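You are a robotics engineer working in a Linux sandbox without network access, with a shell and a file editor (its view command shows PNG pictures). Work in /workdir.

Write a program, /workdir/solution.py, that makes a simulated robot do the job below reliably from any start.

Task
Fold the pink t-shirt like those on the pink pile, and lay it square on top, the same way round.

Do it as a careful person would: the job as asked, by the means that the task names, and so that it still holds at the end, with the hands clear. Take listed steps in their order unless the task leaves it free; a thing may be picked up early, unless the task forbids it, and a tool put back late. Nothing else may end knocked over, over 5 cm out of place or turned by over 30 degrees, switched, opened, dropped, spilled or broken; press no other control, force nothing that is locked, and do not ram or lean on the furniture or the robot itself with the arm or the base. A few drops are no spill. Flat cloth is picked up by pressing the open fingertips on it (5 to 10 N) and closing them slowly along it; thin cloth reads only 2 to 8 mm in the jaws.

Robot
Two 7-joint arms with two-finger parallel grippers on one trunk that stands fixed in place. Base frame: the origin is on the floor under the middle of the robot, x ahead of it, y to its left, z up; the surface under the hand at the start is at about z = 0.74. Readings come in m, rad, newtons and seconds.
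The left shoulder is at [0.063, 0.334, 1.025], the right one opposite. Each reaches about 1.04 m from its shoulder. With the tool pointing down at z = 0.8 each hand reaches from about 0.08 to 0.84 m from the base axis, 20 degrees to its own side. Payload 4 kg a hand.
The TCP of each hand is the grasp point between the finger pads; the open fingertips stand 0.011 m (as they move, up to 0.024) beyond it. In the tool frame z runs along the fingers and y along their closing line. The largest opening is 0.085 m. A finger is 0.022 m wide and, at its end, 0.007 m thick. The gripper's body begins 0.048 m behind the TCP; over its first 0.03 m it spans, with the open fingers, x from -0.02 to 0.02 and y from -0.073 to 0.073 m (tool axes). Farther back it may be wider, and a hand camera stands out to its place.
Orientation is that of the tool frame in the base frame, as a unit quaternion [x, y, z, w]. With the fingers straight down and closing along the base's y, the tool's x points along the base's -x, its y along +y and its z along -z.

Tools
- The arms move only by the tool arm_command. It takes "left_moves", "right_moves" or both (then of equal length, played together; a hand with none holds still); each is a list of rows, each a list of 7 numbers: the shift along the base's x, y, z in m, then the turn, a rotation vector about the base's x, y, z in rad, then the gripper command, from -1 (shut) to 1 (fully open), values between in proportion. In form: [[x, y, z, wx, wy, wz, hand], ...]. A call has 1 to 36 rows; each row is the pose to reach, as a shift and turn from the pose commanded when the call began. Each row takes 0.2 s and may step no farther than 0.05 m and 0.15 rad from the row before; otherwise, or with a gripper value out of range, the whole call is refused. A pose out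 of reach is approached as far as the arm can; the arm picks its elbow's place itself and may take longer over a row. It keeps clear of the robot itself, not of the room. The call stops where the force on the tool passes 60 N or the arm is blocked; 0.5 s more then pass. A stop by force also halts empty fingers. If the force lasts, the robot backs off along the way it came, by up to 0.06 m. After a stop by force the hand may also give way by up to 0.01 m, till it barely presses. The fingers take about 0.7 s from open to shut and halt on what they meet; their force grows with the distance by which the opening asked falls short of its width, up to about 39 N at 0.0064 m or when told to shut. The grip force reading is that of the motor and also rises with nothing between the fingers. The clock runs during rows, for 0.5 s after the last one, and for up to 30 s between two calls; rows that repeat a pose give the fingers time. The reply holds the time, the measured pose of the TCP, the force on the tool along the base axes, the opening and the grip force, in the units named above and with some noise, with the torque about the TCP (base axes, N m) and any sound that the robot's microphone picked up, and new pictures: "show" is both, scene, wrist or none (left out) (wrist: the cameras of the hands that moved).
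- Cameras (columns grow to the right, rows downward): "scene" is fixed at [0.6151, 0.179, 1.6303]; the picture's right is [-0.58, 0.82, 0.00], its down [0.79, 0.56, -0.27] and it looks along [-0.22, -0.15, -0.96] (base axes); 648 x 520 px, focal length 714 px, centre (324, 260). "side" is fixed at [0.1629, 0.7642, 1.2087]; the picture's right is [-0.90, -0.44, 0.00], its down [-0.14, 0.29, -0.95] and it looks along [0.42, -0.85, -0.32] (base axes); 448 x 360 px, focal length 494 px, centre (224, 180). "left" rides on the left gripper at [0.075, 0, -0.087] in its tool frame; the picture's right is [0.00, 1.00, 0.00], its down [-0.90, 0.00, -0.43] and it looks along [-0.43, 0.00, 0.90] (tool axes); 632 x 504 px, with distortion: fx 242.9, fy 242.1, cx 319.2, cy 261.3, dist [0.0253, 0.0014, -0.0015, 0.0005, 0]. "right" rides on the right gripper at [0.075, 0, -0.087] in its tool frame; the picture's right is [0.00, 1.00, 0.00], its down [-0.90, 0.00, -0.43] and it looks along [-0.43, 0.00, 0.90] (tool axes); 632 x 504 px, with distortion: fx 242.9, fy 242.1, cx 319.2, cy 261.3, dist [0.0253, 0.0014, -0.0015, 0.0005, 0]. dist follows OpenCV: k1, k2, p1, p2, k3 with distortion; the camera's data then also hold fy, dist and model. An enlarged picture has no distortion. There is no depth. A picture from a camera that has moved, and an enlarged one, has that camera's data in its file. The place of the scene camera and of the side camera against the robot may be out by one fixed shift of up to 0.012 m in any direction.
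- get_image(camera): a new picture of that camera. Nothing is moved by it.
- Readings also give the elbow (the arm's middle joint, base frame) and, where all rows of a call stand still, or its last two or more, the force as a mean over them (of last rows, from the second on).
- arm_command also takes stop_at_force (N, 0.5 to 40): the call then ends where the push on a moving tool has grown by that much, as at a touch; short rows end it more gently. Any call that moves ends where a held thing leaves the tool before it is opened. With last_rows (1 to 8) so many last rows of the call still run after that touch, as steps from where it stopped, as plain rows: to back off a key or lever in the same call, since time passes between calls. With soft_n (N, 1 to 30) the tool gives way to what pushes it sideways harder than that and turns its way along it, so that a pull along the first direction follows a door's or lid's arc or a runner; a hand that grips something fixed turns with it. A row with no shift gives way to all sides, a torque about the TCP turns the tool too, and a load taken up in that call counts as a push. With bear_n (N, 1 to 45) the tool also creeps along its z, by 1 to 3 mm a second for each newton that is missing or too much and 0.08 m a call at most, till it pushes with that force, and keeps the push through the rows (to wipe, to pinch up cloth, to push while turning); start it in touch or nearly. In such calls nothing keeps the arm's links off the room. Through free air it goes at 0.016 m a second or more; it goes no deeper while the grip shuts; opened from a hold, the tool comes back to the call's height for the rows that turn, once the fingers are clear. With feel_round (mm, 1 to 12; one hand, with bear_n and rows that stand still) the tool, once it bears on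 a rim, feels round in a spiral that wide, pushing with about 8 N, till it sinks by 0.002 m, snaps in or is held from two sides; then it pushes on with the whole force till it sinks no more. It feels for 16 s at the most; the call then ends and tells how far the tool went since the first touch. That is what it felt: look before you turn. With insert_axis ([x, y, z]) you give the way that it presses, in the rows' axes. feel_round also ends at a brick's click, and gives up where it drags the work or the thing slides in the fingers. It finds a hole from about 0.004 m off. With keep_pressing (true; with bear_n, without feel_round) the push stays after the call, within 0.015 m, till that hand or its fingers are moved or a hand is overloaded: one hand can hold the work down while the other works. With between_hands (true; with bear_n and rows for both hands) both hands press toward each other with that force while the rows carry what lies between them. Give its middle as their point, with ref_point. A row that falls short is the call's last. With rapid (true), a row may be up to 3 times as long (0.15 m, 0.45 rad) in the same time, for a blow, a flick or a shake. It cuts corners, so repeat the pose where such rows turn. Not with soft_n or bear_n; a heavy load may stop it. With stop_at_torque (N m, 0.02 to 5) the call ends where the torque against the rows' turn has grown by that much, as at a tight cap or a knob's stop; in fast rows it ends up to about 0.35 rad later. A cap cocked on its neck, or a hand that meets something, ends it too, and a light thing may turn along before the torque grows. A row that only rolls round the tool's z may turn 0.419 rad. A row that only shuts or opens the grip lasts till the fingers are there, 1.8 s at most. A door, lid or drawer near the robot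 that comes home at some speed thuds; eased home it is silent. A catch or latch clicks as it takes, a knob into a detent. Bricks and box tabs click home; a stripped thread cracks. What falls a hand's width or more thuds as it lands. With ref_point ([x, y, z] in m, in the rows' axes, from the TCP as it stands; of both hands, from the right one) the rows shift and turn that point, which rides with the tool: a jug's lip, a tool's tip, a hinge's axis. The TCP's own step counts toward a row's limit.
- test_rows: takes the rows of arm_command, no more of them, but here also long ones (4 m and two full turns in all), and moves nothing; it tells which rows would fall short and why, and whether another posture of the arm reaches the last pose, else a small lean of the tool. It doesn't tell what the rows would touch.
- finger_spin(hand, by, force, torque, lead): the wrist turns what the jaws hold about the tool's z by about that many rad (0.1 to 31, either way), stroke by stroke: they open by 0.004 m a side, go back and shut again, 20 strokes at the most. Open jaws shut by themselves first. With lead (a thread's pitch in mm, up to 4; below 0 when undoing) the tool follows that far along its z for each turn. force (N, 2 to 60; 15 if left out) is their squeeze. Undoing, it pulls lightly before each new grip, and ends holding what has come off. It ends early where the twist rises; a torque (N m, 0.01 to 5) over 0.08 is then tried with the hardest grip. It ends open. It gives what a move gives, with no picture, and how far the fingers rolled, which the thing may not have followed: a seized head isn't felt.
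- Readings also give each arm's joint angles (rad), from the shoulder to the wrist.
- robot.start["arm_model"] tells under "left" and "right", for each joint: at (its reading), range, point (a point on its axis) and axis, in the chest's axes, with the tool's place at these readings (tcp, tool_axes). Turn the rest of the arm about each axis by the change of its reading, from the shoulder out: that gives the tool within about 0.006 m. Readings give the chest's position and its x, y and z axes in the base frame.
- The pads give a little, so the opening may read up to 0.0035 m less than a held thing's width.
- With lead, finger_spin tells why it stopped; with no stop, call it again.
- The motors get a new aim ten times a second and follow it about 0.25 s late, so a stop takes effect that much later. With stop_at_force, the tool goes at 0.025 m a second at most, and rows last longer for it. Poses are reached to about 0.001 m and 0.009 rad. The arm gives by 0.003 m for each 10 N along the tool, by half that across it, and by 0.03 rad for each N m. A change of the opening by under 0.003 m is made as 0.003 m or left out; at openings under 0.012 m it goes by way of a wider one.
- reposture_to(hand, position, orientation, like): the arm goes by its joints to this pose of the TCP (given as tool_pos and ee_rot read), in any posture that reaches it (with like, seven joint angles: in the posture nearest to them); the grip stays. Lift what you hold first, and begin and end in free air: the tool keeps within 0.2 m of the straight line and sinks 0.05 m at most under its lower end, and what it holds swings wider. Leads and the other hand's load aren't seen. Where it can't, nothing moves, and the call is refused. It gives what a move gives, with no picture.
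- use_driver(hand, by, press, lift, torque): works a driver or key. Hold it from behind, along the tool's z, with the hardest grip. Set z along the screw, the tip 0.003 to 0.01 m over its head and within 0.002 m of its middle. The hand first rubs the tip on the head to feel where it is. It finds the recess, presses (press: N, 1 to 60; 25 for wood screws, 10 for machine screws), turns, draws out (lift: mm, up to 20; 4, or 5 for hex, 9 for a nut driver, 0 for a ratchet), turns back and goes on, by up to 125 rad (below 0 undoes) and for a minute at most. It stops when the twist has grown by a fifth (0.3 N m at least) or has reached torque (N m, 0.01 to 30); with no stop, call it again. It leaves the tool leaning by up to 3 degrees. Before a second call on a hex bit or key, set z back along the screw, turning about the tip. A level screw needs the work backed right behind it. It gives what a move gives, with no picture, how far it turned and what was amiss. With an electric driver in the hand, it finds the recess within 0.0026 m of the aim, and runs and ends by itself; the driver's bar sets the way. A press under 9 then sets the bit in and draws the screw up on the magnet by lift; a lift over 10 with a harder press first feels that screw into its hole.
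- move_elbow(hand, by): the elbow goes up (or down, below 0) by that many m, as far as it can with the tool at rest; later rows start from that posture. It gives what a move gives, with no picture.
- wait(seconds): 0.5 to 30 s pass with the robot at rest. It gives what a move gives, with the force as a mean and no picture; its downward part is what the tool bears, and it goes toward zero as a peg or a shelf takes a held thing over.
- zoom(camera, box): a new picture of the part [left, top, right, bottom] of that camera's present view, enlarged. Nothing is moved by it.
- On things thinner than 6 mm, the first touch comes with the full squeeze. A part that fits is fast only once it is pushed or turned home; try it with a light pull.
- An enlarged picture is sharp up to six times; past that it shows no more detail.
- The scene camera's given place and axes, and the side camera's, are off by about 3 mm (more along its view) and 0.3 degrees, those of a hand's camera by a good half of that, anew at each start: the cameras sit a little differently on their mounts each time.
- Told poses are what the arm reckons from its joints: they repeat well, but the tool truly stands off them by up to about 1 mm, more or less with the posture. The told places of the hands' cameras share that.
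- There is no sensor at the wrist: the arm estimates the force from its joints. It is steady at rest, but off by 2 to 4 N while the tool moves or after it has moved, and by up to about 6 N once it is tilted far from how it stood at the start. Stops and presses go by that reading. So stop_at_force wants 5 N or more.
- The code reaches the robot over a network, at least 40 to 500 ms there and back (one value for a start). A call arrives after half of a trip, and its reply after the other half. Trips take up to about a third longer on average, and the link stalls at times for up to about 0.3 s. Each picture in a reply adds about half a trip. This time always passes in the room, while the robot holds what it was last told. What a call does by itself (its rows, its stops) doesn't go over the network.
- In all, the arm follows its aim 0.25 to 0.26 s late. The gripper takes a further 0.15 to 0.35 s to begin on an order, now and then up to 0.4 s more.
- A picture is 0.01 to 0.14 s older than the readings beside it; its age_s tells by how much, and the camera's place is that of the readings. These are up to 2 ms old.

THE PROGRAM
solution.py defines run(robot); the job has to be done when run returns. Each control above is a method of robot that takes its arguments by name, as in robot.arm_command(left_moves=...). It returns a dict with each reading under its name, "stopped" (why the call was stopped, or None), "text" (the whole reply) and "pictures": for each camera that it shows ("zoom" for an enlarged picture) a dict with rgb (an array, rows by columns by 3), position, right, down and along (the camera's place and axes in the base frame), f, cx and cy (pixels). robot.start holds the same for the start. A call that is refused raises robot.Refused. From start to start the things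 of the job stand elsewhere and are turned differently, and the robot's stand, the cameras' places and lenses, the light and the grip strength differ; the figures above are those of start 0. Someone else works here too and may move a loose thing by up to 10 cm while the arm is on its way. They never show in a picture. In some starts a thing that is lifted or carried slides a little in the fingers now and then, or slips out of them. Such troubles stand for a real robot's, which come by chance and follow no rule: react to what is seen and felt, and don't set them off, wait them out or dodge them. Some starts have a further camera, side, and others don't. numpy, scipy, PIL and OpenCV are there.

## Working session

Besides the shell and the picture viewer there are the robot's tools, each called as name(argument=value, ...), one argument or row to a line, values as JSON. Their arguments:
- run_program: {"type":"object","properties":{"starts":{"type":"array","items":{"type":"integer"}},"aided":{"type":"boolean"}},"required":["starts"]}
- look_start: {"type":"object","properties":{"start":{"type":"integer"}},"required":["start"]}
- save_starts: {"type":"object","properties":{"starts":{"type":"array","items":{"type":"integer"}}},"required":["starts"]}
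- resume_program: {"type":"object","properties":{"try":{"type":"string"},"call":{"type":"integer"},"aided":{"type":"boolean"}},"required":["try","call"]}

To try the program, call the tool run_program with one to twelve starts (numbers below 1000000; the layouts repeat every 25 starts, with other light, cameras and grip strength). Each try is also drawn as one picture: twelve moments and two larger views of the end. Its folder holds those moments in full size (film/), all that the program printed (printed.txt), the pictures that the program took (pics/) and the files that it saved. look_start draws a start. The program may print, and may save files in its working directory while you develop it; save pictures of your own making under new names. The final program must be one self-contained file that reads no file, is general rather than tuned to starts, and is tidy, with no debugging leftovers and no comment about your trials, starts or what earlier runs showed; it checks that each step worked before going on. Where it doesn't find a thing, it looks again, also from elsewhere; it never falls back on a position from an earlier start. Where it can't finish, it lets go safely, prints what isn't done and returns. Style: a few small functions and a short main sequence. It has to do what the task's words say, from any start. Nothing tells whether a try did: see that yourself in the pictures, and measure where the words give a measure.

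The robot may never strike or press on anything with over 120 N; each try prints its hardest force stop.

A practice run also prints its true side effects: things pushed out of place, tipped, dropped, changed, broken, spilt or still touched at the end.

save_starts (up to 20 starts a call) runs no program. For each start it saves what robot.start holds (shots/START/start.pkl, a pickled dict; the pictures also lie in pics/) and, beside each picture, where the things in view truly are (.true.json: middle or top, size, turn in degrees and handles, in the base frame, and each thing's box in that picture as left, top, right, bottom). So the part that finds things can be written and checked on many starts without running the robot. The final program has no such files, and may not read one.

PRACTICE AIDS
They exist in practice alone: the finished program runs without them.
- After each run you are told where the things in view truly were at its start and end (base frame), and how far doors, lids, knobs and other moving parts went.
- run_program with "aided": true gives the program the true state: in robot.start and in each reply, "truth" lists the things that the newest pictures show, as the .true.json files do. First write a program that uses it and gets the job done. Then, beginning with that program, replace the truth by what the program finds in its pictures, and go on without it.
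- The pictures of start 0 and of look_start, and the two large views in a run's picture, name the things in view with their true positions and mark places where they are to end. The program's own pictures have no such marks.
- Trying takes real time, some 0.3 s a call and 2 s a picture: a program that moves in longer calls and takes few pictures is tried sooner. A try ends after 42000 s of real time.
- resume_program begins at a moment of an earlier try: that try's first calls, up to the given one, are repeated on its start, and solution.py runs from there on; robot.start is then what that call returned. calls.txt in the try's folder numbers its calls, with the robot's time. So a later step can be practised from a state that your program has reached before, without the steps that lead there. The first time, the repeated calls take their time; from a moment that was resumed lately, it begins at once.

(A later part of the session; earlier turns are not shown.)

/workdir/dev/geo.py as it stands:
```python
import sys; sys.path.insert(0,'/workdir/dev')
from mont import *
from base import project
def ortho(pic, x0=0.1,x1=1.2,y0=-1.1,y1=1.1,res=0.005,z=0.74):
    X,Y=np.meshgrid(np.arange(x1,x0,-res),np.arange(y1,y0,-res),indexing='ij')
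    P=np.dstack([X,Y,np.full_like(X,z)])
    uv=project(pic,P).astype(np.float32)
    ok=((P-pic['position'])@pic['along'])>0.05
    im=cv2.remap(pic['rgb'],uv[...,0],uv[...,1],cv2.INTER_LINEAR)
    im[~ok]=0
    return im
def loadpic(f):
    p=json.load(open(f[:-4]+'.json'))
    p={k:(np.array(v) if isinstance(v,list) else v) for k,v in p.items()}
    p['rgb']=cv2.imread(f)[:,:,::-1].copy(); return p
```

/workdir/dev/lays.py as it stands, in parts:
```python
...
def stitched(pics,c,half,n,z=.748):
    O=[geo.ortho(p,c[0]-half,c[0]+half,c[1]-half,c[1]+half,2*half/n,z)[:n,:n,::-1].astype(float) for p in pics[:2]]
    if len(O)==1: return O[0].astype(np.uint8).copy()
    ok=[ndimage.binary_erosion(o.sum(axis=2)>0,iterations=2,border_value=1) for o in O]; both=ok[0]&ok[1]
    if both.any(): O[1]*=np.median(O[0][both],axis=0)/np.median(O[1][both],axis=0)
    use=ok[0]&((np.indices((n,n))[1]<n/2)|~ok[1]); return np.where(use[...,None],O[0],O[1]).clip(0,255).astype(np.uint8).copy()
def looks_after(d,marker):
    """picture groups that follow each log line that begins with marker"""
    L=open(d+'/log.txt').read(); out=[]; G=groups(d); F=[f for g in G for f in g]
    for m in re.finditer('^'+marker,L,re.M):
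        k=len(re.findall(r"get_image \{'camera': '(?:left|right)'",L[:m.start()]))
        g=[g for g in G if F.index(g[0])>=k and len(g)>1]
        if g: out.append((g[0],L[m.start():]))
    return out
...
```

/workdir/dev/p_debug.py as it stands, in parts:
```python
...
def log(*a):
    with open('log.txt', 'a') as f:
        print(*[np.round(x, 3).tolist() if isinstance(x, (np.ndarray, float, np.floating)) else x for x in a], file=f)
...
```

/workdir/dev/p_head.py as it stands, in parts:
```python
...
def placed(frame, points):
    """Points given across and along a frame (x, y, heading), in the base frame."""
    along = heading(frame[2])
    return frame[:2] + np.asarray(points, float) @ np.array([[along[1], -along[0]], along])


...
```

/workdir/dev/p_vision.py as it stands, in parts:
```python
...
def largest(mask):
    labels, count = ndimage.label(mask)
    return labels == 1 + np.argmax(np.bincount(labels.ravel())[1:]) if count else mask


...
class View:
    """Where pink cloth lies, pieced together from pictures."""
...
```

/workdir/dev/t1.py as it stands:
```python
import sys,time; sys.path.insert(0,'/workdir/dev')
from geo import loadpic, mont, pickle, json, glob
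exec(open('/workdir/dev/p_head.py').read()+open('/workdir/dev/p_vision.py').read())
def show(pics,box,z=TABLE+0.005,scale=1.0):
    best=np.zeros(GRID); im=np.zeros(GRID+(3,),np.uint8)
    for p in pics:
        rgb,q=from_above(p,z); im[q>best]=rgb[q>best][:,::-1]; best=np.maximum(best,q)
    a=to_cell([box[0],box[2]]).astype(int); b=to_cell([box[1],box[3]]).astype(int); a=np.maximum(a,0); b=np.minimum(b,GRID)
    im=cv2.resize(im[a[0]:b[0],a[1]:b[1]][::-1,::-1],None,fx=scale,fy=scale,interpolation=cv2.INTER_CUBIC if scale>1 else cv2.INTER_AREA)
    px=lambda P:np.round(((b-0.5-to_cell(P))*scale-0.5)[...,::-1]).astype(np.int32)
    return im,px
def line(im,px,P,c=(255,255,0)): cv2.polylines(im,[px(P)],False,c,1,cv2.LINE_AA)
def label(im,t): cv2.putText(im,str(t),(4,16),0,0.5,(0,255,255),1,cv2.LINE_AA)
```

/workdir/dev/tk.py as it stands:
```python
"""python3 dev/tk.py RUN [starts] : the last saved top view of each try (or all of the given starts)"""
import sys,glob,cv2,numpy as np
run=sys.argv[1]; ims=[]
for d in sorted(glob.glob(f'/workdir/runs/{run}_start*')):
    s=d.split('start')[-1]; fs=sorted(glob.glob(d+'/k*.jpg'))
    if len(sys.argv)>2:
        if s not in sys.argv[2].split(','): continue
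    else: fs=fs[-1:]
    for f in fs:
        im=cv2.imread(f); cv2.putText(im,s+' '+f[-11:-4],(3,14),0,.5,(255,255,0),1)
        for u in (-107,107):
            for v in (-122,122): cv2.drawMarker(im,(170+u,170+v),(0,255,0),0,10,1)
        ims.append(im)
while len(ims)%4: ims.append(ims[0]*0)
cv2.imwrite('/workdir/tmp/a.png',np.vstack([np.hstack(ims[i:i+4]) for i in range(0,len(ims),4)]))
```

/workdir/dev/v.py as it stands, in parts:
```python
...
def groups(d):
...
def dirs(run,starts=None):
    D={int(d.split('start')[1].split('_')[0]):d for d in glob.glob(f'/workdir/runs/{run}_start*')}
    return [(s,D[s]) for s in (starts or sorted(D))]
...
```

View /workdir/tmp/a.png

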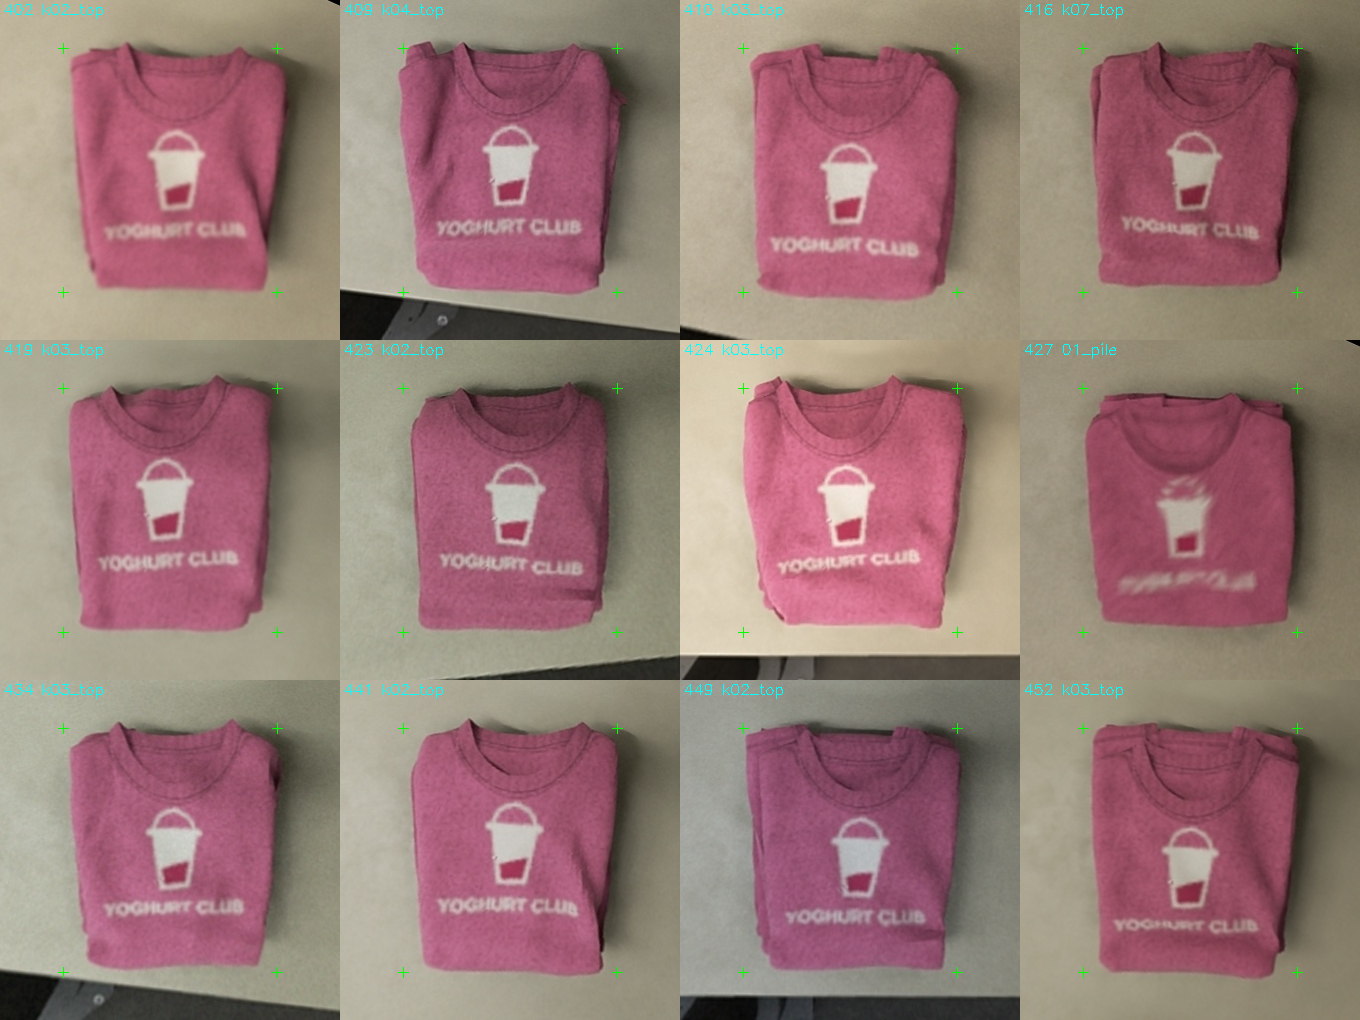

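```bash
cd /workdir && for s in 427 402 452 434 424 449; do echo == $s; grep -B7 -A4 -m1 '^stack' runs/023_start$s/log.txt | grep -E '^#[0-9]+ (t=|move)' | sed -E 's/real=[0-9]+ //; s/F\[[^]]*\] //g' | cut -c1-330; done; echo; grep -B7 -A4 '^stack -1.494' runs/023_start427/log.txt | grep -E '^#[0-9]+ (t=|move)' | cut -c1-360; cd dev; python3 tk.py 023 416; cp ../tmp/a.png ../tmp/b.png; cat st.py | head -30
```

```text
== 427
#89 t=207.4 rows=10 rapid | l:[0.4208, 0.6191, 1.1047] w0.0853 e[0.19, 0.4, 1.42] q [-0.5, 0.4, 0.3, 1.2, -0.1, 1.6, 0.2] | r:[0.6117, -0.3853, 1.0656] w0.0853 e[0.34, -0.24, 1.33] q [0.3, 0.7, 1.1, 1.0, -0.7, 1.7, 0.4] 
#91 t=212.2 rows=8 rapid | l:[0.4695, 0.1823, 0.8459] w0.0397 e[0.13, 0.07, 1.35] q [1.3, 0.7, 0.9, 2.4, 0.1, -0.3, -0.9] | r:[0.6271, 0.2079, 0.8479] w0.04 e[0.28, 0.01, 1.14] q [1.0, 1.3, 1.1, 0.5, -0.8, 1.3, -0.5] 
#92 move_elbow {'hand': 'left', 'by': np.float64(0.060936208468779215)}
#93 t=216.6 rows=3 | l:[0.4689, 0.1817, 0.7722] w0.0397 e[0.27, 0.12, 1.32] q [0.8, 0.8, 0.1, 2.4, -0.7, -0.7, -0.2] | r:[0.6273, 0.2081, 0.776] w0.04 e[0.27, 0.02, 1.1] q [1.0, 1.4, 1.0, 0.6, -0.9, 1.2, -0.5] 
#94 t=218.5 rows=6 bear_n | l:[0.476, 0.1699, 0.7731] w0.0043 e[0.26, 0.11, 1.32] q [0.8, 0.8, 0.2, 2.4, -0.8, -0.6, -0.2] | r:[0.6382, 0.1803, 0.7723] w0.0049 e[0.27, 0.02, 1.11] q [1.0, 1.3, 1.0, 0.7, -0.9, 1.2, -0.4] 
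#95 t=220.3 rows=34 | l:[0.4783, 0.1741, 0.7737] w0.0043 e[0.25, 0.09, 1.32] q [0.9, 0.8, 0.3, 2.4, -0.7, -0.6, -0.3] | r:[0.6395, 0.1798, 0.7745] w0.0049 e[0.27, 0.02, 1.12] q [1.0, 1.3, 1.0, 0.7, -0.9, 1.2, -0.4] STOP stopped in row 1 (left hand): the arm was blocked (forearm on the other arm); the commanded pose is now the me
#96 t=226.9 rows=26 | l:[0.4459, 0.1913, 0.8028] w0.0035 e[0.26, 0.27, 1.39] q [0.3, 0.5, 0.0, 2.3, -0.2, 0.1, -0.3] | r:[0.604, 0.1856, 0.8017] w0.0041 e[0.3, -0.01, 1.17] q [0.9, 1.2, 0.8, 0.8, -1.0, 1.2, -0.2] 
== 402
#87 t=214.4 rows=10 rapid | l:[0.4201, 0.6199, 1.0989] w0.0851 e[0.15, 0.46, 1.42] q [-0.9, 0.4, -0.4, 1.2, 0.2, 1.5, -0.1] | r:[0.6164, -0.3855, 1.0653] w0.0848 e[0.35, -0.23, 1.31] q [0.4, 0.8, 1.3, 1.0, -0.8, 1.8, 0.5] 
#88 move_elbow {'hand': 'right', 'by': np.float64(0.08462801981859001)}
#90 t=223.0 rows=8 rapid | l:[0.4632, 0.1502, 0.8404] w0.0403 e[0.14, 0.1, 1.37] q [1.3, 0.6, 0.7, 2.2, 1.1, 0.2, -2.1] | r:[0.6186, 0.1899, 0.8472] w0.0409 e[0.34, -0.05, 1.17] q [0.8, 1.2, 0.1, 0.4, 0.0, 1.3, -0.5] 
#91 t=224.6 rows=3 | l:[0.463, 0.1501, 0.7727] w0.0403 e[0.11, -0.02, 1.26] q [1.4, 1.0, 1.0, 2.3, 1.0, -0.3, -2.2] | r:[0.6185, 0.1895, 0.7732] w0.0409 e[0.34, -0.04, 1.15] q [0.8, 1.3, 0.1, 0.5, 0.0, 1.2, -0.5] 
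#92 t=226.7 rows=6 bear_n | l:[0.4715, 0.1325, 0.7721] w0.0043 e[0.12, -0.01, 1.27] q [1.4, 0.9, 0.9, 2.2, 1.0, -0.2, -2.2] | r:[0.6244, 0.1729, 0.7716] w0.0052 e[0.35, -0.05, 1.16] q [0.8, 1.2, 0.1, 0.6, 0.0, 1.1, -0.5] 
#93 t=235.6 rows=36 | l:[0.7238, -0.2655, 1.0399] w0.0029 e[0.38, 0.18, 1.26] q [0.5, 1.0, -0.7, 0.8, 0.7, 0.5, 0.4] | r:[0.774, -0.4269, 1.0461] w0.0043 e[0.34, -0.41, 1.33] q [-0.3, 0.7, 0.0, 0.9, -0.4, 1.1, -0.9] 
#94 t=239.6 rows=13 | l:[0.4903, -0.3479, 0.8221] w0.0029 e[0.23, 0.02, 1.24] q [1.1, 1.0, -0.0, 1.2, 0.8, 0.4, -0.4] | r:[0.5396, -0.4985, 0.8253] w0.0049 e[0.26, -0.45, 1.38] q [-0.5, 0.6, -0.1, 2.1, -0.4, 0.1, -0.5] 
#95 t=241.3 rows=1 | l:[0.4907, -0.3476, 0.8222] w0.0347 e[0.23, 0.02, 1.24] q [1.1, 1.0, -0.0, 1.2, 0.8, 0.4, -0.4] | r:[0.5402, -0.498, 0.8244] w0.0356 e[0.26, -0.45, 1.38] q [-0.5, 0.6, -0.1, 2.1, -0.4, 0.1, -0.5] 
== 452
#97 t=232.1 rows=2 | r:[0.6191, 0.2183, 0.7743] w0.0397 e[0.31, -0.02, 1.15] q [0.9, 1.3, 0.3, 0.6, -0.2, 1.0, -0.5] 
#98 t=234.7 rows=9 bear_n | r:[0.6298, 0.2049, 0.771] w0.0031 e[0.31, -0.02, 1.16] q [0.9, 1.2, 0.3, 0.7, -0.2, 1.0, -0.4] 
#99 t=236.0 rows=3 | r:[0.6179, 0.2148, 0.7697] w0.0403 e[0.31, -0.02, 1.15] q [0.9, 1.3, 0.3, 0.6, -0.2, 1.0, -0.4] 
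#100 t=236.9 rows=1 | r:[0.6181, 0.2165, 0.7931] w0.0403 e[0.31, -0.02, 1.16] q [0.9, 1.2, 0.3, 0.6, -0.2, 1.1, -0.5] 
#101 t=238.1 rows=2 | r:[0.6145, 0.2132, 0.7716] w0.0403 e[0.31, -0.02, 1.16] q [0.9, 1.2, 0.3, 0.7, -0.2, 1.0, -0.5] 
#102 t=242.0 rows=16 bear_n | r:[0.6237, 0.1995, 0.7724] w0.0053 e[0.31, -0.02, 1.17] q [0.9, 1.2, 0.3, 0.7, -0.2, 1.0, -0.4] 
#103 t=251.6 rows=35 | l:[0.7205, -0.2558, 1.0343] w0.0056 e[0.4, 0.22, 1.25] q [0.3, 1.0, -0.8, 1.0, 0.9, 0.4, 0.3] | r:[0.7668, -0.4178, 1.0341] w0.0047 e[0.33, -0.35, 1.35] q [-0.0, 0.7, 0.4, 1.1, -0.5, 1.0, -0.8] 
#104 t=255.4 rows=13 | l:[0.4883, -0.3381, 0.8192] w0.0056 e[0.19, 0.0, 1.25] q [1.2, 1.0, 0.2, 1.3, 0.7, 0.1, -0.4] | r:[0.5346, -0.4873, 0.8256] w0.0047 e[0.26, -0.44, 1.38] q [-0.5, 0.6, -0.1, 2.1, -0.7, 0.0, -0.2] 
#105 t=257.0 rows=1 | l:[0.4871, -0.3381, 0.8171] w0.0357 e[0.19, -0.0, 1.25] q [1.2, 1.0, 0.2, 1.4, 0.7, 0.1, -0.4] | r:[0.5349, -0.4879, 0.8249] w0.0347 e[0.26, -0.44, 1.38] q [-0.5, 0.6, -0.1, 2.1, -0.7, 0.0, -0.2] 
== 434
#90 t=209.7 rows=10 rapid | l:[0.4203, 0.6192, 1.1053] w0.0853 e[0.19, 0.41, 1.42] q [-0.5, 0.4, 0.3, 1.2, -0.1, 1.6, 0.2] | r:[0.5038, -0.3306, 1.0587] w0.0853 e[0.2, -0.32, 1.42] q [0.1, 0.3, 0.1, 1.4, -0.1, 1.4, 0.1] 
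#92 t=214.8 rows=6 rapid | l:[0.4616, 0.1649, 0.845] w0.0405 e[0.06, 0.0, 1.29] q [1.6, 0.9, 1.1, 2.4, 0.3, -0.2, -1.4] | r:[0.6172, 0.203, 0.8478] w0.0405 e[0.32, -0.04, 1.2] q [0.9, 1.1, 0.1, 0.6, 0.1, 1.2, -0.6] 
#93 move_elbow {'hand': 'left', 'by': np.float64(0.10242734161091004)}
#94 t=220.9 rows=3 | l:[0.4608, 0.1646, 0.771] w0.0405 e[0.23, 0.06, 1.3] q [1.0, 0.9, 0.2, 2.4, -0.9, -0.7, -0.3] | r:[0.6176, 0.2033, 0.7739] w0.0405 e[0.32, -0.03, 1.17] q [0.9, 1.2, 0.1, 0.7, 0.1, 1.0, -0.7] 
#95 t=222.7 rows=6 bear_n | l:[0.4685, 0.1459, 0.7706] w0.006 e[0.22, 0.05, 1.3] q [1.1, 0.9, 0.2, 2.3, -1.0, -0.7, -0.2] | r:[0.6221, 0.1855, 0.7723] w0.004 e[0.33, -0.04, 1.18] q [0.8, 1.2, 0.1, 0.7, 0.1, 1.0, -0.6] 
#96 t=231.5 rows=36 | l:[0.6267, -0.2155, 1.0355] w0.0047 e[0.38, 0.29, 1.3] q [0.1, 0.9, -0.9, 1.4, 0.4, 0.1, 0.9] | r:[0.6522, -0.3807, 1.0454] w0.0035 e[0.22, -0.33, 1.42] q [0.0, 0.4, 0.2, 1.5, -0.2, 0.8, -1.1] 
#97 t=232.7 rows=3 | l:[0.6342, -0.2281, 1.0351] w0.0047 e[0.4, 0.3, 1.27] q [0.1, 1.0, -1.0, 1.3, 0.4, 0.1, 1.0] | r:[0.6498, -0.3964, 1.0458] w0.0035 e[0.21, -0.34, 1.42] q [-0.0, 0.4, 0.2, 1.5, -0.2, 0.8, -1.1] 
#98 move_elbow {'hand': 'left', 'by': np.float64(0.08584298665003541)}
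== 424
#89 t=199.2 rows=10 rapid | l:[0.4198, 0.6203, 1.1042] w0.0852 e[0.16, 0.44, 1.42] q [-0.8, 0.4, -0.2, 1.2, 0.1, 1.6, 0.0] | r:[0.563, -0.337, 1.0645] w0.0852 e[0.25, -0.32, 1.4] q [0.1, 0.5, 0.2, 1.2, -0.1, 1.5, 0.1] 
#91 t=204.8 rows=7 rapid | l:[0.498, 0.1512, 0.8432] w0.0396 e[0.06, -0.04, 1.23] q [1.6, 1.1, 1.2, 2.4, 0.3, -0.4, -1.5] | r:[0.6596, 0.1822, 0.8463] w0.0404 e[0.31, -0.04, 1.2] q [0.9, 1.1, 0.2, 0.7, 0.0, 1.0, -0.6] 
#92 move_elbow {'hand': 'left', 'by': np.float64(0.1418031472231995)}
#93 t=210.1 rows=3 | l:[0.4986, 0.1516, 0.7697] w0.0396 e[0.25, 0.05, 1.27] q [1.0, 0.9, 0.2, 2.3, -0.9, -0.8, -0.3] | r:[0.6595, 0.1821, 0.7729] w0.0408 e[0.32, -0.03, 1.17] q [0.9, 1.2, 0.2, 0.7, 0.0, 0.9, -0.7] 
#94 t=211.8 rows=6 bear_n | l:[0.5088, 0.1342, 0.7691] w0.0053 e[0.24, 0.04, 1.27] q [1.0, 1.0, 0.2, 2.3, -0.9, -0.8, -0.2] | r:[0.6648, 0.1642, 0.7727] w0.006 e[0.32, -0.04, 1.18] q [0.8, 1.2, 0.2, 0.8, 0.0, 0.8, -0.6] 
#95 t=220.6 rows=36 | l:[0.6839, -0.2209, 1.0332] w0.0036 e[0.46, 0.33, 1.17] q [0.0, 1.2, -1.4, 1.2, 1.0, 0.3, 0.7] | r:[0.7059, -0.3844, 1.0473] w0.0048 e[0.26, -0.3, 1.39] q [0.2, 0.5, 0.4, 1.3, -0.2, 0.9, -1.2] 
#96 t=222.1 rows=5 | l:[0.7057, -0.2563, 1.0326] w0.0036 e[0.47, 0.28, 1.09] q [0.1, 1.4, -1.7, 0.8, 0.9, 0.6, 1.2] | r:[0.6997, -0.425, 1.0469] w0.0043 e[0.26, -0.31, 1.4] q [0.2, 0.5, 0.4, 1.4, -0.2, 0.8, -1.3] 
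#97 move_elbow {'hand': 'left', 'by': np.float64(0.17638435376877656)}
== 449
#87 t=194.1 rows=10 rapid | l:[0.4191, 0.622, 1.1004] w0.0852 e[0.14, 0.47, 1.41] q [-1.0, 0.4, -0.5, 1.2, 0.2, 1.6, -0.1] | r:[0.5589, -0.3428, 1.0587] w0.0852 e[0.25, -0.32, 1.4] q [0.1, 0.5, 0.2, 1.2, -0.1, 1.5, 0.1] 
#89 t=199.3 rows=7 rapid | l:[0.5207, 0.1268, 0.8398] w0.0401 e[0.06, -0.04, 1.22] q [1.6, 1.1, 1.1, 2.2, 0.7, -0.1, -2.0] | r:[0.6784, 0.1691, 0.8467] w0.0401 e[0.33, -0.06, 1.2] q [0.8, 1.1, 0.2, 0.7, 0.0, 1.0, -0.5] 
#90 move_elbow {'hand': 'left', 'by': np.float64(0.14507821232172488)}
#91 t=205.7 rows=3 | l:[0.5221, 0.1267, 0.7685] w0.0403 e[0.18, -0.01, 1.25] q [1.2, 1.0, 0.5, 2.2, -1.0, -0.5, -0.3] | r:[0.6788, 0.1694, 0.7739] w0.0401 e[0.34, -0.05, 1.17] q [0.8, 1.2, 0.2, 0.7, 0.1, 0.9, -0.5] 
#92 t=207.4 rows=6 bear_n | l:[0.5278, 0.1094, 0.7692] w0.0055 e[0.17, -0.02, 1.24] q [1.3, 1.0, 0.6, 2.1, -1.1, -0.4, -0.2] | r:[0.685, 0.1525, 0.7745] w0.006 e[0.34, -0.06, 1.18] q [0.8, 1.2, 0.2, 0.8, 0.1, 0.8, -0.5] 
#93 t=216.2 rows=36 | l:[0.6814, -0.2214, 1.0311] w0.0043 e[0.45, 0.33, 1.18] q [0.0, 1.2, -1.3, 1.2, 0.9, 0.3, 0.7] | r:[0.7044, -0.3884, 1.0448] w0.0053 e[0.26, -0.31, 1.39] q [0.1, 0.5, 0.3, 1.3, -0.2, 0.9, -1.2] 
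#94 t=217.7 rows=5 | l:[0.7014, -0.2548, 1.0307] w0.0043 e[0.47, 0.29, 1.1] q [0.1, 1.4, -1.6, 0.9, 0.9, 0.6, 1.2] | r:[0.695, -0.4276, 1.0438] w0.0053 e[0.25, -0.31, 1.4] q [0.1, 0.5, 0.4, 1.4, -0.1, 0.8, -1.4] 
#95 move_elbow {'hand': 'left', 'by': np.float64(0.1712394787677198)}

#205 t=473.4 real=3455 rows=8 rapid | l:[0.4486, 0.182, 0.8462] F[1.5, 0.1, 1.0] w0.0397 e[0.08, 0.03, 1.32] q [1.5, 0.8, 1.1, 2.4, 0.6, -0.2, -1.6] | r:[0.6118, 0.2192, 0.8427] F[-0.9, -0.1, 1.3] w0.0405 e[0.27, 0.01, 1.15] q [1.0, 1.2, 0.9, 0.5, -0.7, 1.3, -0.4] 
#206 move_elbow {'hand': 'left', 'by': np.float64(0.08942421231296026)}
#207 t=478.9 real=3458 rows=3 | l:[0.4484, 0.1819, 0.8009] F[-0.4, -2.3, 0.6] w0.0397 e[0.2, 0.09, 1.34] q [1.1, 0.7, 0.4, 2.4, -0.8, -0.5, -0.2] | r:[0.6125, 0.2188, 0.7936] F[0.8, -0.5, 1.6] w0.0405 e[0.27, 0.02, 1.13] q [1.1, 1.3, 0.9, 0.6, -0.7, 1.2, -0.4]  NOTE left hand out of reach, approached as far as the arm can: row 2 (row 2: the arm would meet th
#208 t=482.1 real=3464 rows=2 | l:[0.4487, 0.1816, 0.7725] F[1.5, -1.8, 1.9] w0.04 e[0.36, 0.21, 1.3] q [0.4, 0.9, -0.5, 2.4, -1.1, -1.1, 0.2] | r:[0.6109, 0.2202, 0.7713] F[-0.9, 0.0, 1.0] w0.0405 e[0.27, 0.02, 1.12] q [1.1, 1.3, 0.9, 0.6, -0.8, 1.1, -0.4] 
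#209 t=484.0 real=3488 rows=6 bear_n | l:[0.457, 0.1677, 0.7717] F[-1.1, -0.5, 7.2] w0.0043 e[0.35, 0.2, 1.3] q [0.4, 0.9, -0.5, 2.4, -1.2, -1.1, 0.2] | r:[0.6201, 0.1995, 0.7697] F[-1.6, 0.3, 4.0] w0.0049 e[0.27, 0.02, 1.13] q [1.1, 1.3, 0.9, 0.7, -0.8, 1.1, -0.3] 
#210 t=485.9 real=3518 rows=36 | l:[0.4598, 0.171, 0.7772] F[1.9, -2.7, -0.3] w0.0041 e[0.35, 0.2, 1.3] q [0.4, 0.9, -0.5, 2.3, -1.2, -1.0, 0.3] | r:[0.6202, 0.2007, 0.7734] F[1.2, 0.6, 0.5] w0.0049 e[0.27, 0.01, 1.14] q [1.0, 1.3, 0.8, 0.7, -0.8, 1.1, -0.3] STOP stopped in row 2 (right hand): the arm was blocked; the commanded pose is now the measured one
#211 t=495.8 real=3634 rows=29 | l:[0.4456, 0.1803, 0.8021] F[0.8, -2.6, 0.7] w0.0032 e[0.32, 0.39, 1.35] q [-0.2, 0.7, -0.8, 2.3, -1.3, -0.5, 0.7] | r:[0.6041, 0.1966, 0.8035] F[1.3, -1.2, 0.8] w0.0043 e[0.36, -0.09, 1.19] q [0.7, 1.2, -0.1, 0.7, -0.1, 1.0, -0.4] 
"""python3 dev/st.py RUN starts [from] : the look before each 'state' line, with the fitted outline and truth"""
from lays import *
run=sys.argv[1]; starts=[int(s) for s in sys.argv[2].split(',')]; a,b=[int(x) for x in sys.argv[3].split(':')] if len(sys.argv)>3 else (0,99)
ims=[]; half=.36; n=260 if len(sys.argv)<5 else int(sys.argv[4])
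for s,d in dirs(run,starts):
    L=open(d+'/log.txt').read(); G=groups(d); F=[f for g in G for f in g]; redo=max(0,L.find('forced redo'))
    for j,m in list(enumerate(x for x in re.finditer(r'^state (\[.*?\]) (\S+) (\S+) (\S+) (\S+)',L,re.M) if x.start()>redo))[a:b]:
        k=len(re.findall(r"get_image \{'camera': '(?:left|right)'",L[:m.start()])); pile=np.array(eval(re.findall(r'^pile (\[[^]]*\])',L[:m.start()],re.M)[-1]))
        g=[g for g in G if F.index(g[0])<k][-1]; pics=[loadpic(f) for f in g]; v=View(pics,.745,pile); mk=largest(v.cloth)
        c=(cells_of(mk).min(axis=0)+cells_of(mk).max(axis=0))/2; im=stitched(pics,c,half,n)
        px=lambda P:np.round((np.array([c[1]+half,c[0]+half])-np.asarray(P)[...,1::-1])*n/2/half).astype(np.int32)
        if float(m.group(2))<=.008: cv2.polylines(im,[px(placed(np.array(eval(m.group(1))),both_halves(PATTERN[:8])))],False,(0,255,0),1)
        t=re.findall(r'truth (\[\[.*?\]\]) (\[.*?\])',L[:m.start()])
        if t:
            for q,p in enumerate([*eval(t[-1][0]),eval(t[-1][1])]): cv2.putText(im,'0123N'[q],tuple(map(int,px(p)+(-4,4))),0,.45,(255,255,0),1)
        label(im,f'{s}.{j} {m.group(2)} {m.group(5)[0]}'); ims.append(im)
cv2.imwrite('/workdir/tmp/a.png',mont(ims,1560//n))
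```

View /workdir/tmp/b.png

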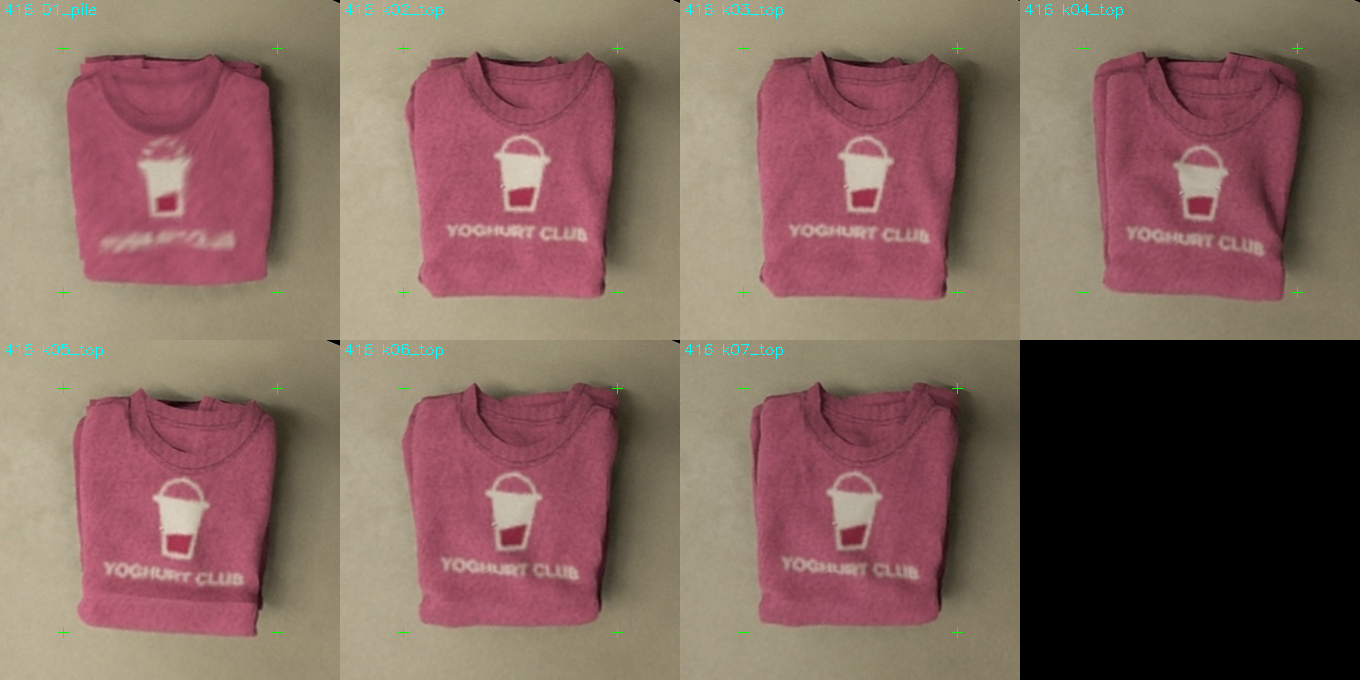

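```bash
cd /workdir/dev && cat lays.py | head -40; cat hems.py | head -30; python3 st.py 023 427 6:14; cp ../tmp/a.png ../tmp/b.png
```

```text
"""python3 dev/lays.py RUN [starts] : the looks after each diagonal lay, cached as masks"""
from v import *
import geo,pickle
def stitched(pics,c,half,n,z=.748):
    O=[geo.ortho(p,c[0]-half,c[0]+half,c[1]-half,c[1]+half,2*half/n,z)[:n,:n,::-1].astype(float) for p in pics[:2]]
    if len(O)==1: return O[0].astype(np.uint8).copy()
    ok=[ndimage.binary_erosion(o.sum(axis=2)>0,iterations=2,border_value=1) for o in O]; both=ok[0]&ok[1]
    if both.any(): O[1]*=np.median(O[0][both],axis=0)/np.median(O[1][both],axis=0)
    use=ok[0]&((np.indices((n,n))[1]<n/2)|~ok[1]); return np.where(use[...,None],O[0],O[1]).clip(0,255).astype(np.uint8).copy()
def looks_after(d,marker):
    """picture groups that follow each log line that begins with marker"""
    L=open(d+'/log.txt').read(); out=[]; G=groups(d); F=[f for g in G for f in g]
    for m in re.finditer('^'+marker,L,re.M):
        k=len(re.findall(r"get_image \{'camera': '(?:left|right)'",L[:m.start()]))
        g=[g for g in G if F.index(g[0])>=k and len(g)>1]
        if g: out.append((g[0],L[m.start():]))
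    return out
if __name__=='__main__':
    run=sys.argv[1]; starts=[int(s) for s in sys.argv[2].split(',')] if len(sys.argv)>2 and sys.argv[2] else None
    ims=[]; half=.34; n=310
    for s,d in dirs(run,starts):
        L=open(d+'/log.txt').read(); pile=np.array(eval(re.search(r'^pile (\[[^]]*\])',L,re.M).group(1)))
        for g,rest in looks_after(d,'gap'):
            pics=[loadpic(f) for f in g]; v=View(pics,.745,pile); m=largest(v.cloth)
            c=(cells_of(m).min(axis=0)+cells_of(m).max(axis=0))/2
            im=stitched(pics,c,half,n); name=f'{run}_{s}_{os.path.basename(g[0])[:3]}'
            t=re.search(r'truth (\[\[.*?\]\]) (\[.*?\])',rest)
            truth=(np.array(eval(t.group(1))),np.array(eval(t.group(2)))) if t else None
            os.makedirs('/workdir/cache',exist_ok=True)
            pickle.dump(dict(mask=m,printed=v.printed,im=im,c=c,half=half,truth=truth,files=g,pile=pile),open(f'/workdir/cache/lay_{name}.pkl','wb'))
            px=lambda P:np.round((np.array([c[1]+half,c[0]+half])-np.asarray(P)[...,1::-1])*n/2/half).astype(np.int32)
            st=re.search(r'^state (\[.*?\])',rest,re.M)
            if st: cv2.polylines(im,[px(placed(np.array(eval(st.group(1))),both_halves(PATTERN)))],False,(0,255,0),1)
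            if truth:
                for k,p in enumerate([*truth[0],truth[1]]): cv2.putText(im,'0123N'[k],tuple(map(int,px(p)+(-4,4))),0,.45,(255,255,0),1)
            label(im,name[4:]); ims.append(im)
    cv2.imwrite('/workdir/tmp/a.png',mont(ims,5))
"""python3 hems.py RUN starts count: hem after each shoulder hang (left) and after the pull (right)"""
from lays import *
run=sys.argv[1]; starts=[int(s) for s in sys.argv[2].split(',')] if sys.argv[2] else None; most=int(sys.argv[3]); ims=[]
for s,d in dirs(run,starts):
    L=open(d+'/log.txt').read(); pile=np.array(eval(re.search(r'^pile (\[[^]]*\])',L,re.M).group(1)))
    for pair in list(zip(looks_after(d,'shoulder hang'),looks_after(d,'hem ')))[:most]:
        for g,rest in pair:
            pics=[loadpic(f) for f in g]; c=cells_of(largest(View(pics,.748,pile).cloth)); low=c[c[:,0]<c[:,0].min()+.1]
            im=stitched(pics,np.array([c[:,0].min()+.06,(low[:,1].min()+low[:,1].max())/2]),.21,480,.748)[135:345].copy(); label(im,f'{s} #{os.path.basename(g[0])[:3]}'); ims.append(im)
while len(ims)%4: ims.append(ims[0]*0)
cv2.imwrite('/workdir/tmp/a.png',np.vstack([np.hstack(ims[i:i+4]) for i in range(0,len(ims),4)]))
```

View /workdir/tmp/b.png

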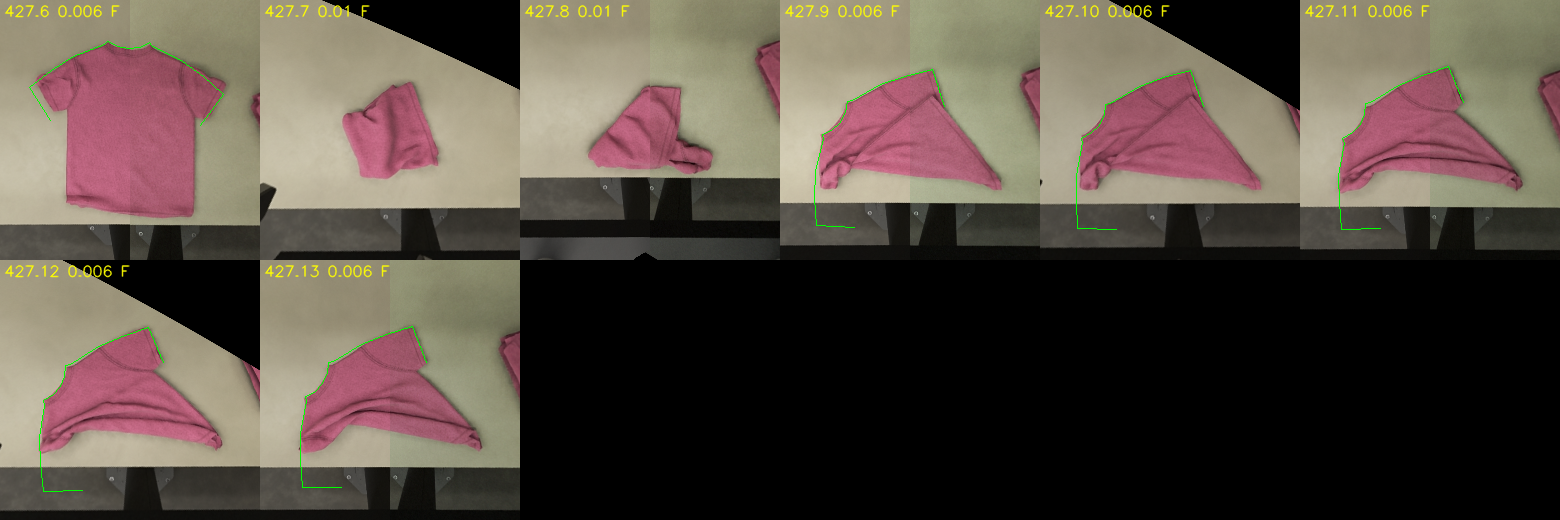

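```bash
cd /workdir/dev && cat > near.py <<'E'
"""measured forearm distances in logged runs"""
import glob,re,pickle,numpy as np,sys
from scipy.spatial.transform import Rotation as R
A=pickle.load(open('/workdir/shots/0/start.pkl','rb'))['arm_model']
def fk(h,q):
    m=A[h]; J=m['joints'] if 'joints' in m else None
    at,pt,ax=([np.array(j[k]) for j in J] if J else np.array(m[k]) for k in ('at','point','axis'))
    P=np.array([pt[3],pt[5]],float)
    for j in range(3,-1,-1): P=R.from_rotvec(np.array(ax[j])*(q[j]-at[j])).apply(P-pt[j])+pt[j]
    return P
for d in sorted(glob.glob(f'/workdir/runs/{sys.argv[1]}_*')):
    st={}; step=''; out={}
    for l in open(d+'/log.txt'):
        if not l.startswith('#'):
            w=l.split(' ')[0]
            if w in 'middle far gap shoulder hem side frame swing stack check push tuck setback packet'.split(): step=w
            continue
        for h,e,q in re.findall(r'\| (.):\[[^]]*\] F\[[^]]*\] w\S+ e(\[[^]]*\]) q (\[[^]]*\])',l):
            P=fk('left' if h=='l' else 'right',eval(q)); e=np.array(eval(e)); st[h]=np.linspace(e,e+P[1]-P[0],10)
        if l.count('| ')==2:
            g=np.linalg.norm(st['l'][:,None]-st['r'],axis=2).min(); out[step]=min(out.get(step,1),g)
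    print(d[-12:],{k:round(float(v),3) for k,v in out.items() if v<.17}, 'BLOCKED' if 'blocked' in open(d+'/log.txt').read() else '')
E
python3 near.py '02[0123]'
cat > collars.py <<'E'
"""the collar end after both side folds"""
from lays import *
run=sys.argv[1]; ims=[]
for s,d in dirs(run,None):
    L=open(d+'/log.txt').read()
    for g,rest in looks_after(d,'side -1'):
        f=np.array(eval(re.search(r'^frame (\[[^]]*\])',rest,re.M).group(1))); c=re.search(r'^(check \[.*?\] \[.*?\] \[(.*?),|setback)',rest,re.M)
        im=stitched([loadpic(x) for x in g],placed(f,(0,-.08)),.15,300,.748)[40:220].copy(); label(im,f'{s} {c.group(2)}'); ims.append(im)
while len(ims)%5: ims.append(ims[0]*0)
cv2.imwrite('/workdir/tmp/a.png',np.vstack([np.hstack(ims[i:i+5]) for i in range(0,len(ims),5)]))
E
python3 collars.py 023
```

```text
020_start300 {'side': 0.118, 'frame': 0.14, 'packet': 0.141} 
020_start304 {'side': 0.106} 
020_start305 {'side': 0.116, 'packet': 0.138} 
020_start306 {'packet': 0.143} 
020_start307 {'side': 0.104, 'swing': 0.143, 'packet': 0.136} 
020_start309 {'side': 0.151, 'frame': 0.122, 'packet': 0.103} 
020_start310 {} 
020_start316 {'side': 0.131, 'swing': 0.146} 
020_start318 {'side': 0.13, 'frame': 0.139} 
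020_start319 {'side': 0.105} 
020_start321 {'side': 0.106} 
020_start324 {'side': 0.159, 'frame': 0.137, 'packet': 0.145} 
s/021_start0 {'side': 0.115, 'swing': 0.164} 
s/021_start1 {'swing': 0.13, 'packet': 0.125} 
/021_start11 {'side': 0.113} 
/021_start12 {'side': 0.115, 'swing': 0.145, 'packet': 0.158} 
/021_start13 {'side': 0.085, 'swing': 0.103, 'packet': 0.151} 
/021_start14 {'side': 0.093, 'swing': 0.158, 'packet': 0.149} 
s/021_start2 {'side': 0.146, 'packet': 0.09} 
/021_start21 {'side': 0.117, 'packet': 0.157} 
s/021_start3 {'side': 0.154, 'swing': 0.151} 
s/021_start5 {'side': 0.095} 
s/021_start7 {'side': 0.091, 'swing': 0.12} 
s/021_start8 {'side': 0.131, 'frame': 0.119, 'swing': 0.113, 'packet': 0.149} 
022_start301 {'side': 0.126} 
022_start302 {'side': 0.127, 'frame': 0.14, 'swing': 0.14, 'packet': 0.114} 
022_start303 {'side': 0.141, 'packet': 0.14} 
022_start308 {'side': 0.13, 'packet': 0.128} 
022_start311 {'side': 0.115} 
022_start312 {'side': 0.13, 'swing': 0.143} 
022_start313 {'side': 0.105, 'swing': 0.127} 
022_start314 {'side': 0.106, 'packet': 0.117} 
022_start315 {'side': 0.154, 'frame': 0.135, 'packet': 0.152} 
022_start317 {'side': 0.135} 
022_start320 {'side': 0.114, 'swing': 0.162} 
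022_start322 {'side': 0.157, 'packet': 0.152} 
023_start402 {'side': 0.134, 'packet': 0.134} 
023_start409 {'side': 0.147, 'frame': 0.126, 'packet': 0.124} 
023_start410 {'side': 0.098} 
023_start416 {'side': 0.111, 'swing': 0.137} 
023_start419 {'side': 0.086} 
023_start423 {'side': 0.121} 
023_start424 {'side': 0.117, 'frame': 0.127, 'packet': 0.111} 
023_start427 {'side': 0.131, 'swing': 0.146, 'packet': 0.088, 'stack': 0.097} BLOCKED
023_start434 {'side': 0.144, 'frame': 0.131, 'packet': 0.145} 
023_start441 {'side': 0.109} 
023_start449 {'side': 0.131, 'frame': 0.129, 'packet': 0.14} 
023_start452 {'side': 0.147, 'frame': 0.126, 'swing': 0.11, 'packet': 0.111} 
```

View /workdir/tmp/a.png

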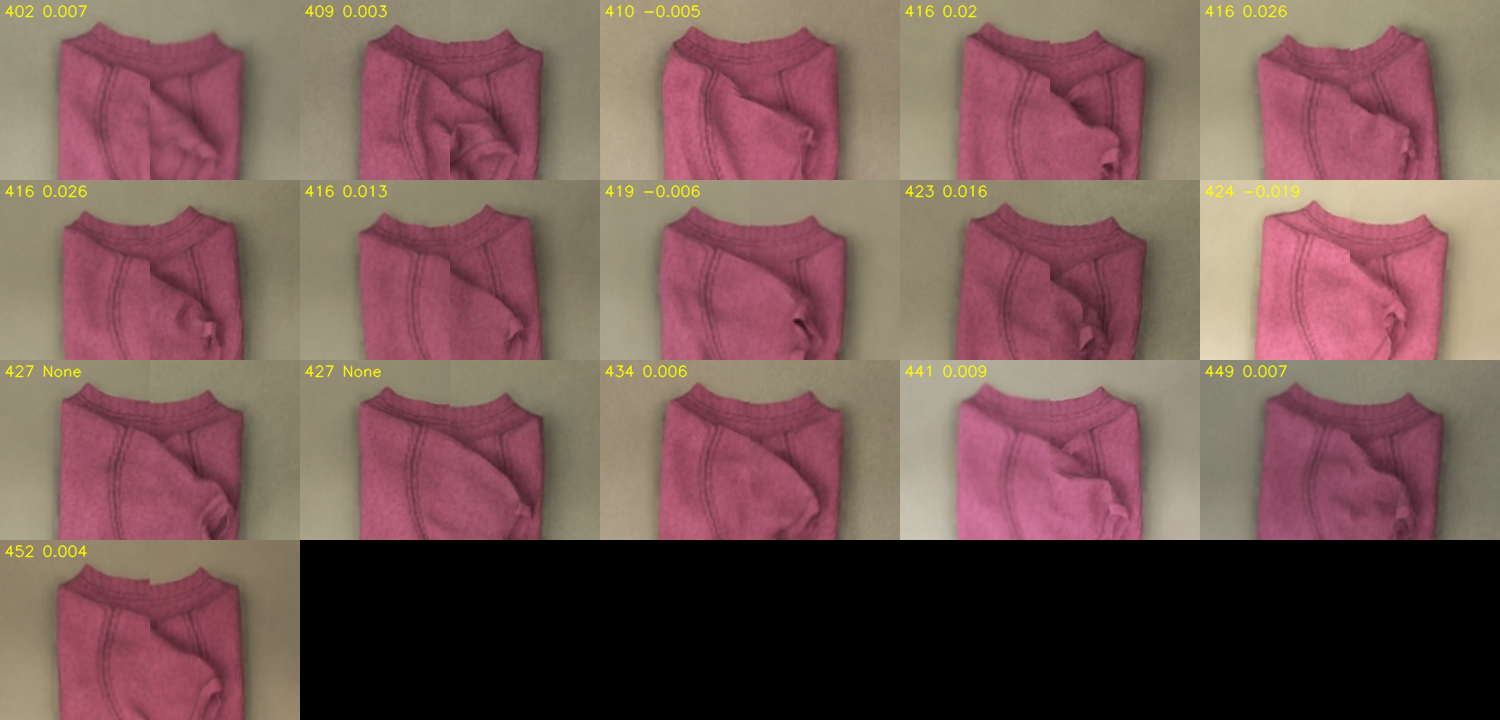

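```bash
cd /workdir/dev && cat v.py | head -30; cat > crease.py <<'E'
"""crease positions against the collar"""
from lays import *
import pickle
out=[]
D=sorted(glob.glob('/workdir/runs/02[123]_*'))[int(sys.argv[1])::2]
for d in D:
    L=open(d+'/log.txt').read(); G=groups(d); F=[f for g in G for f in g]
    for m in re.finditer(r'^state (\[[^]]*\]).*\n(?:(?:#|  ).*\n)*side 1 (.*)\n(?:(?!frame|setback).*\n)*(frame) (\[[^]]*\]).*\n(?:(?:#|  ).*\n)*side -1 (.*)\n(?:(?!frame|setback).*\n)*(frame) (\[[^]]*\])',L,re.M):
        pile=np.array(eval(re.findall(r'^pile (\[[^]]*\])',L[:m.start()],re.M)[-1])); masks=[]
        for at in (m.start(),m.start(3),m.start(6)):
            k=len(re.findall(r"get_image \{'camera': '(?:left|right)'",L[:at])); g=[g for g in G if F.index(g[0])<k][-1]
            masks.append(np.packbits(largest(View([loadpic(f) for f in g],.745,pile).cloth)))
        c=re.search(r'^(check \[.*?\] \[.*?\] \[(.*?),|setback)',L[m.end():],re.M); sw=re.search(r'^swing (\S+)',L[m.end():],re.M)
        out.append(dict(d=d[-12:],masks=masks,frames=[np.array(eval(m.group(i))) for i in (1,4,7)],sides=[np.array(eval(m.group(i))) for i in (2,5)],final=float(c.group(2) or 'nan'),swing=float(sw.group(1)) if sw else 0))
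pickle.dump(out,open(f'/workdir/tmp/crease{sys.argv[1]}.pkl','wb')); print(len(out))
E
(python3 crease.py 0 & python3 crease.py 1; wait)
```

```text
"""python3 dev/v.py RUN K[,K..] [starts] : ortho montage of the K-th group of pictures of each try"""
from t1 import *
import re,os
def groups(d):
    G=[]; last=None
    for f in sorted(glob.glob(d+'/pics/*_left.png')+glob.glob(d+'/pics/*_right.png')):
        n=int(os.path.basename(f)[:3])
        if n==0: continue
        if last is not None and n==last+1: G[-1].append(f)
        else: G.append([f])
        last=n
    return G
def dirs(run,starts=None):
    D={int(d.split('start')[1].split('_')[0]):d for d in glob.glob(f'/workdir/runs/{run}_start*')}
    return [(s,D[s]) for s in (starts or sorted(D))]
def centre(pics,z):
    v=View(pics,z); m=v.cloth
    return cells_of(largest(m)).mean(axis=0) if m.any() else np.array([.55,0])
if __name__=='__main__':
    run=sys.argv[1]; ks=[int(k) for k in sys.argv[2].split(',')]; starts=[int(s) for s in sys.argv[3].split(',')] if len(sys.argv)>3 and sys.argv[3] else None
    half=float(sys.argv[4]) if len(sys.argv)>4 else 0.36; cols=int(sys.argv[5]) if len(sys.argv)>5 else 4
    ims=[]
    for s,d in dirs(run,starts):
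        G=groups(d)
        for k in ks:
            if k>=len(G): continue
            pics=[loadpic(f) for f in G[k]]; c=centre(pics,.745)
            im,px=show(pics,(c[0]-half,c[0]+half,c[1]-half,c[1]+half),scale=(1440/cols)/(2*half/CELL)); label(im,f'{s}/{k} #{os.path.basename(G[k][0])[:3]}'); ims.append(im)
    cv2.imwrite('/workdir/tmp/a.png',mont(ims,cols))
24
29
```

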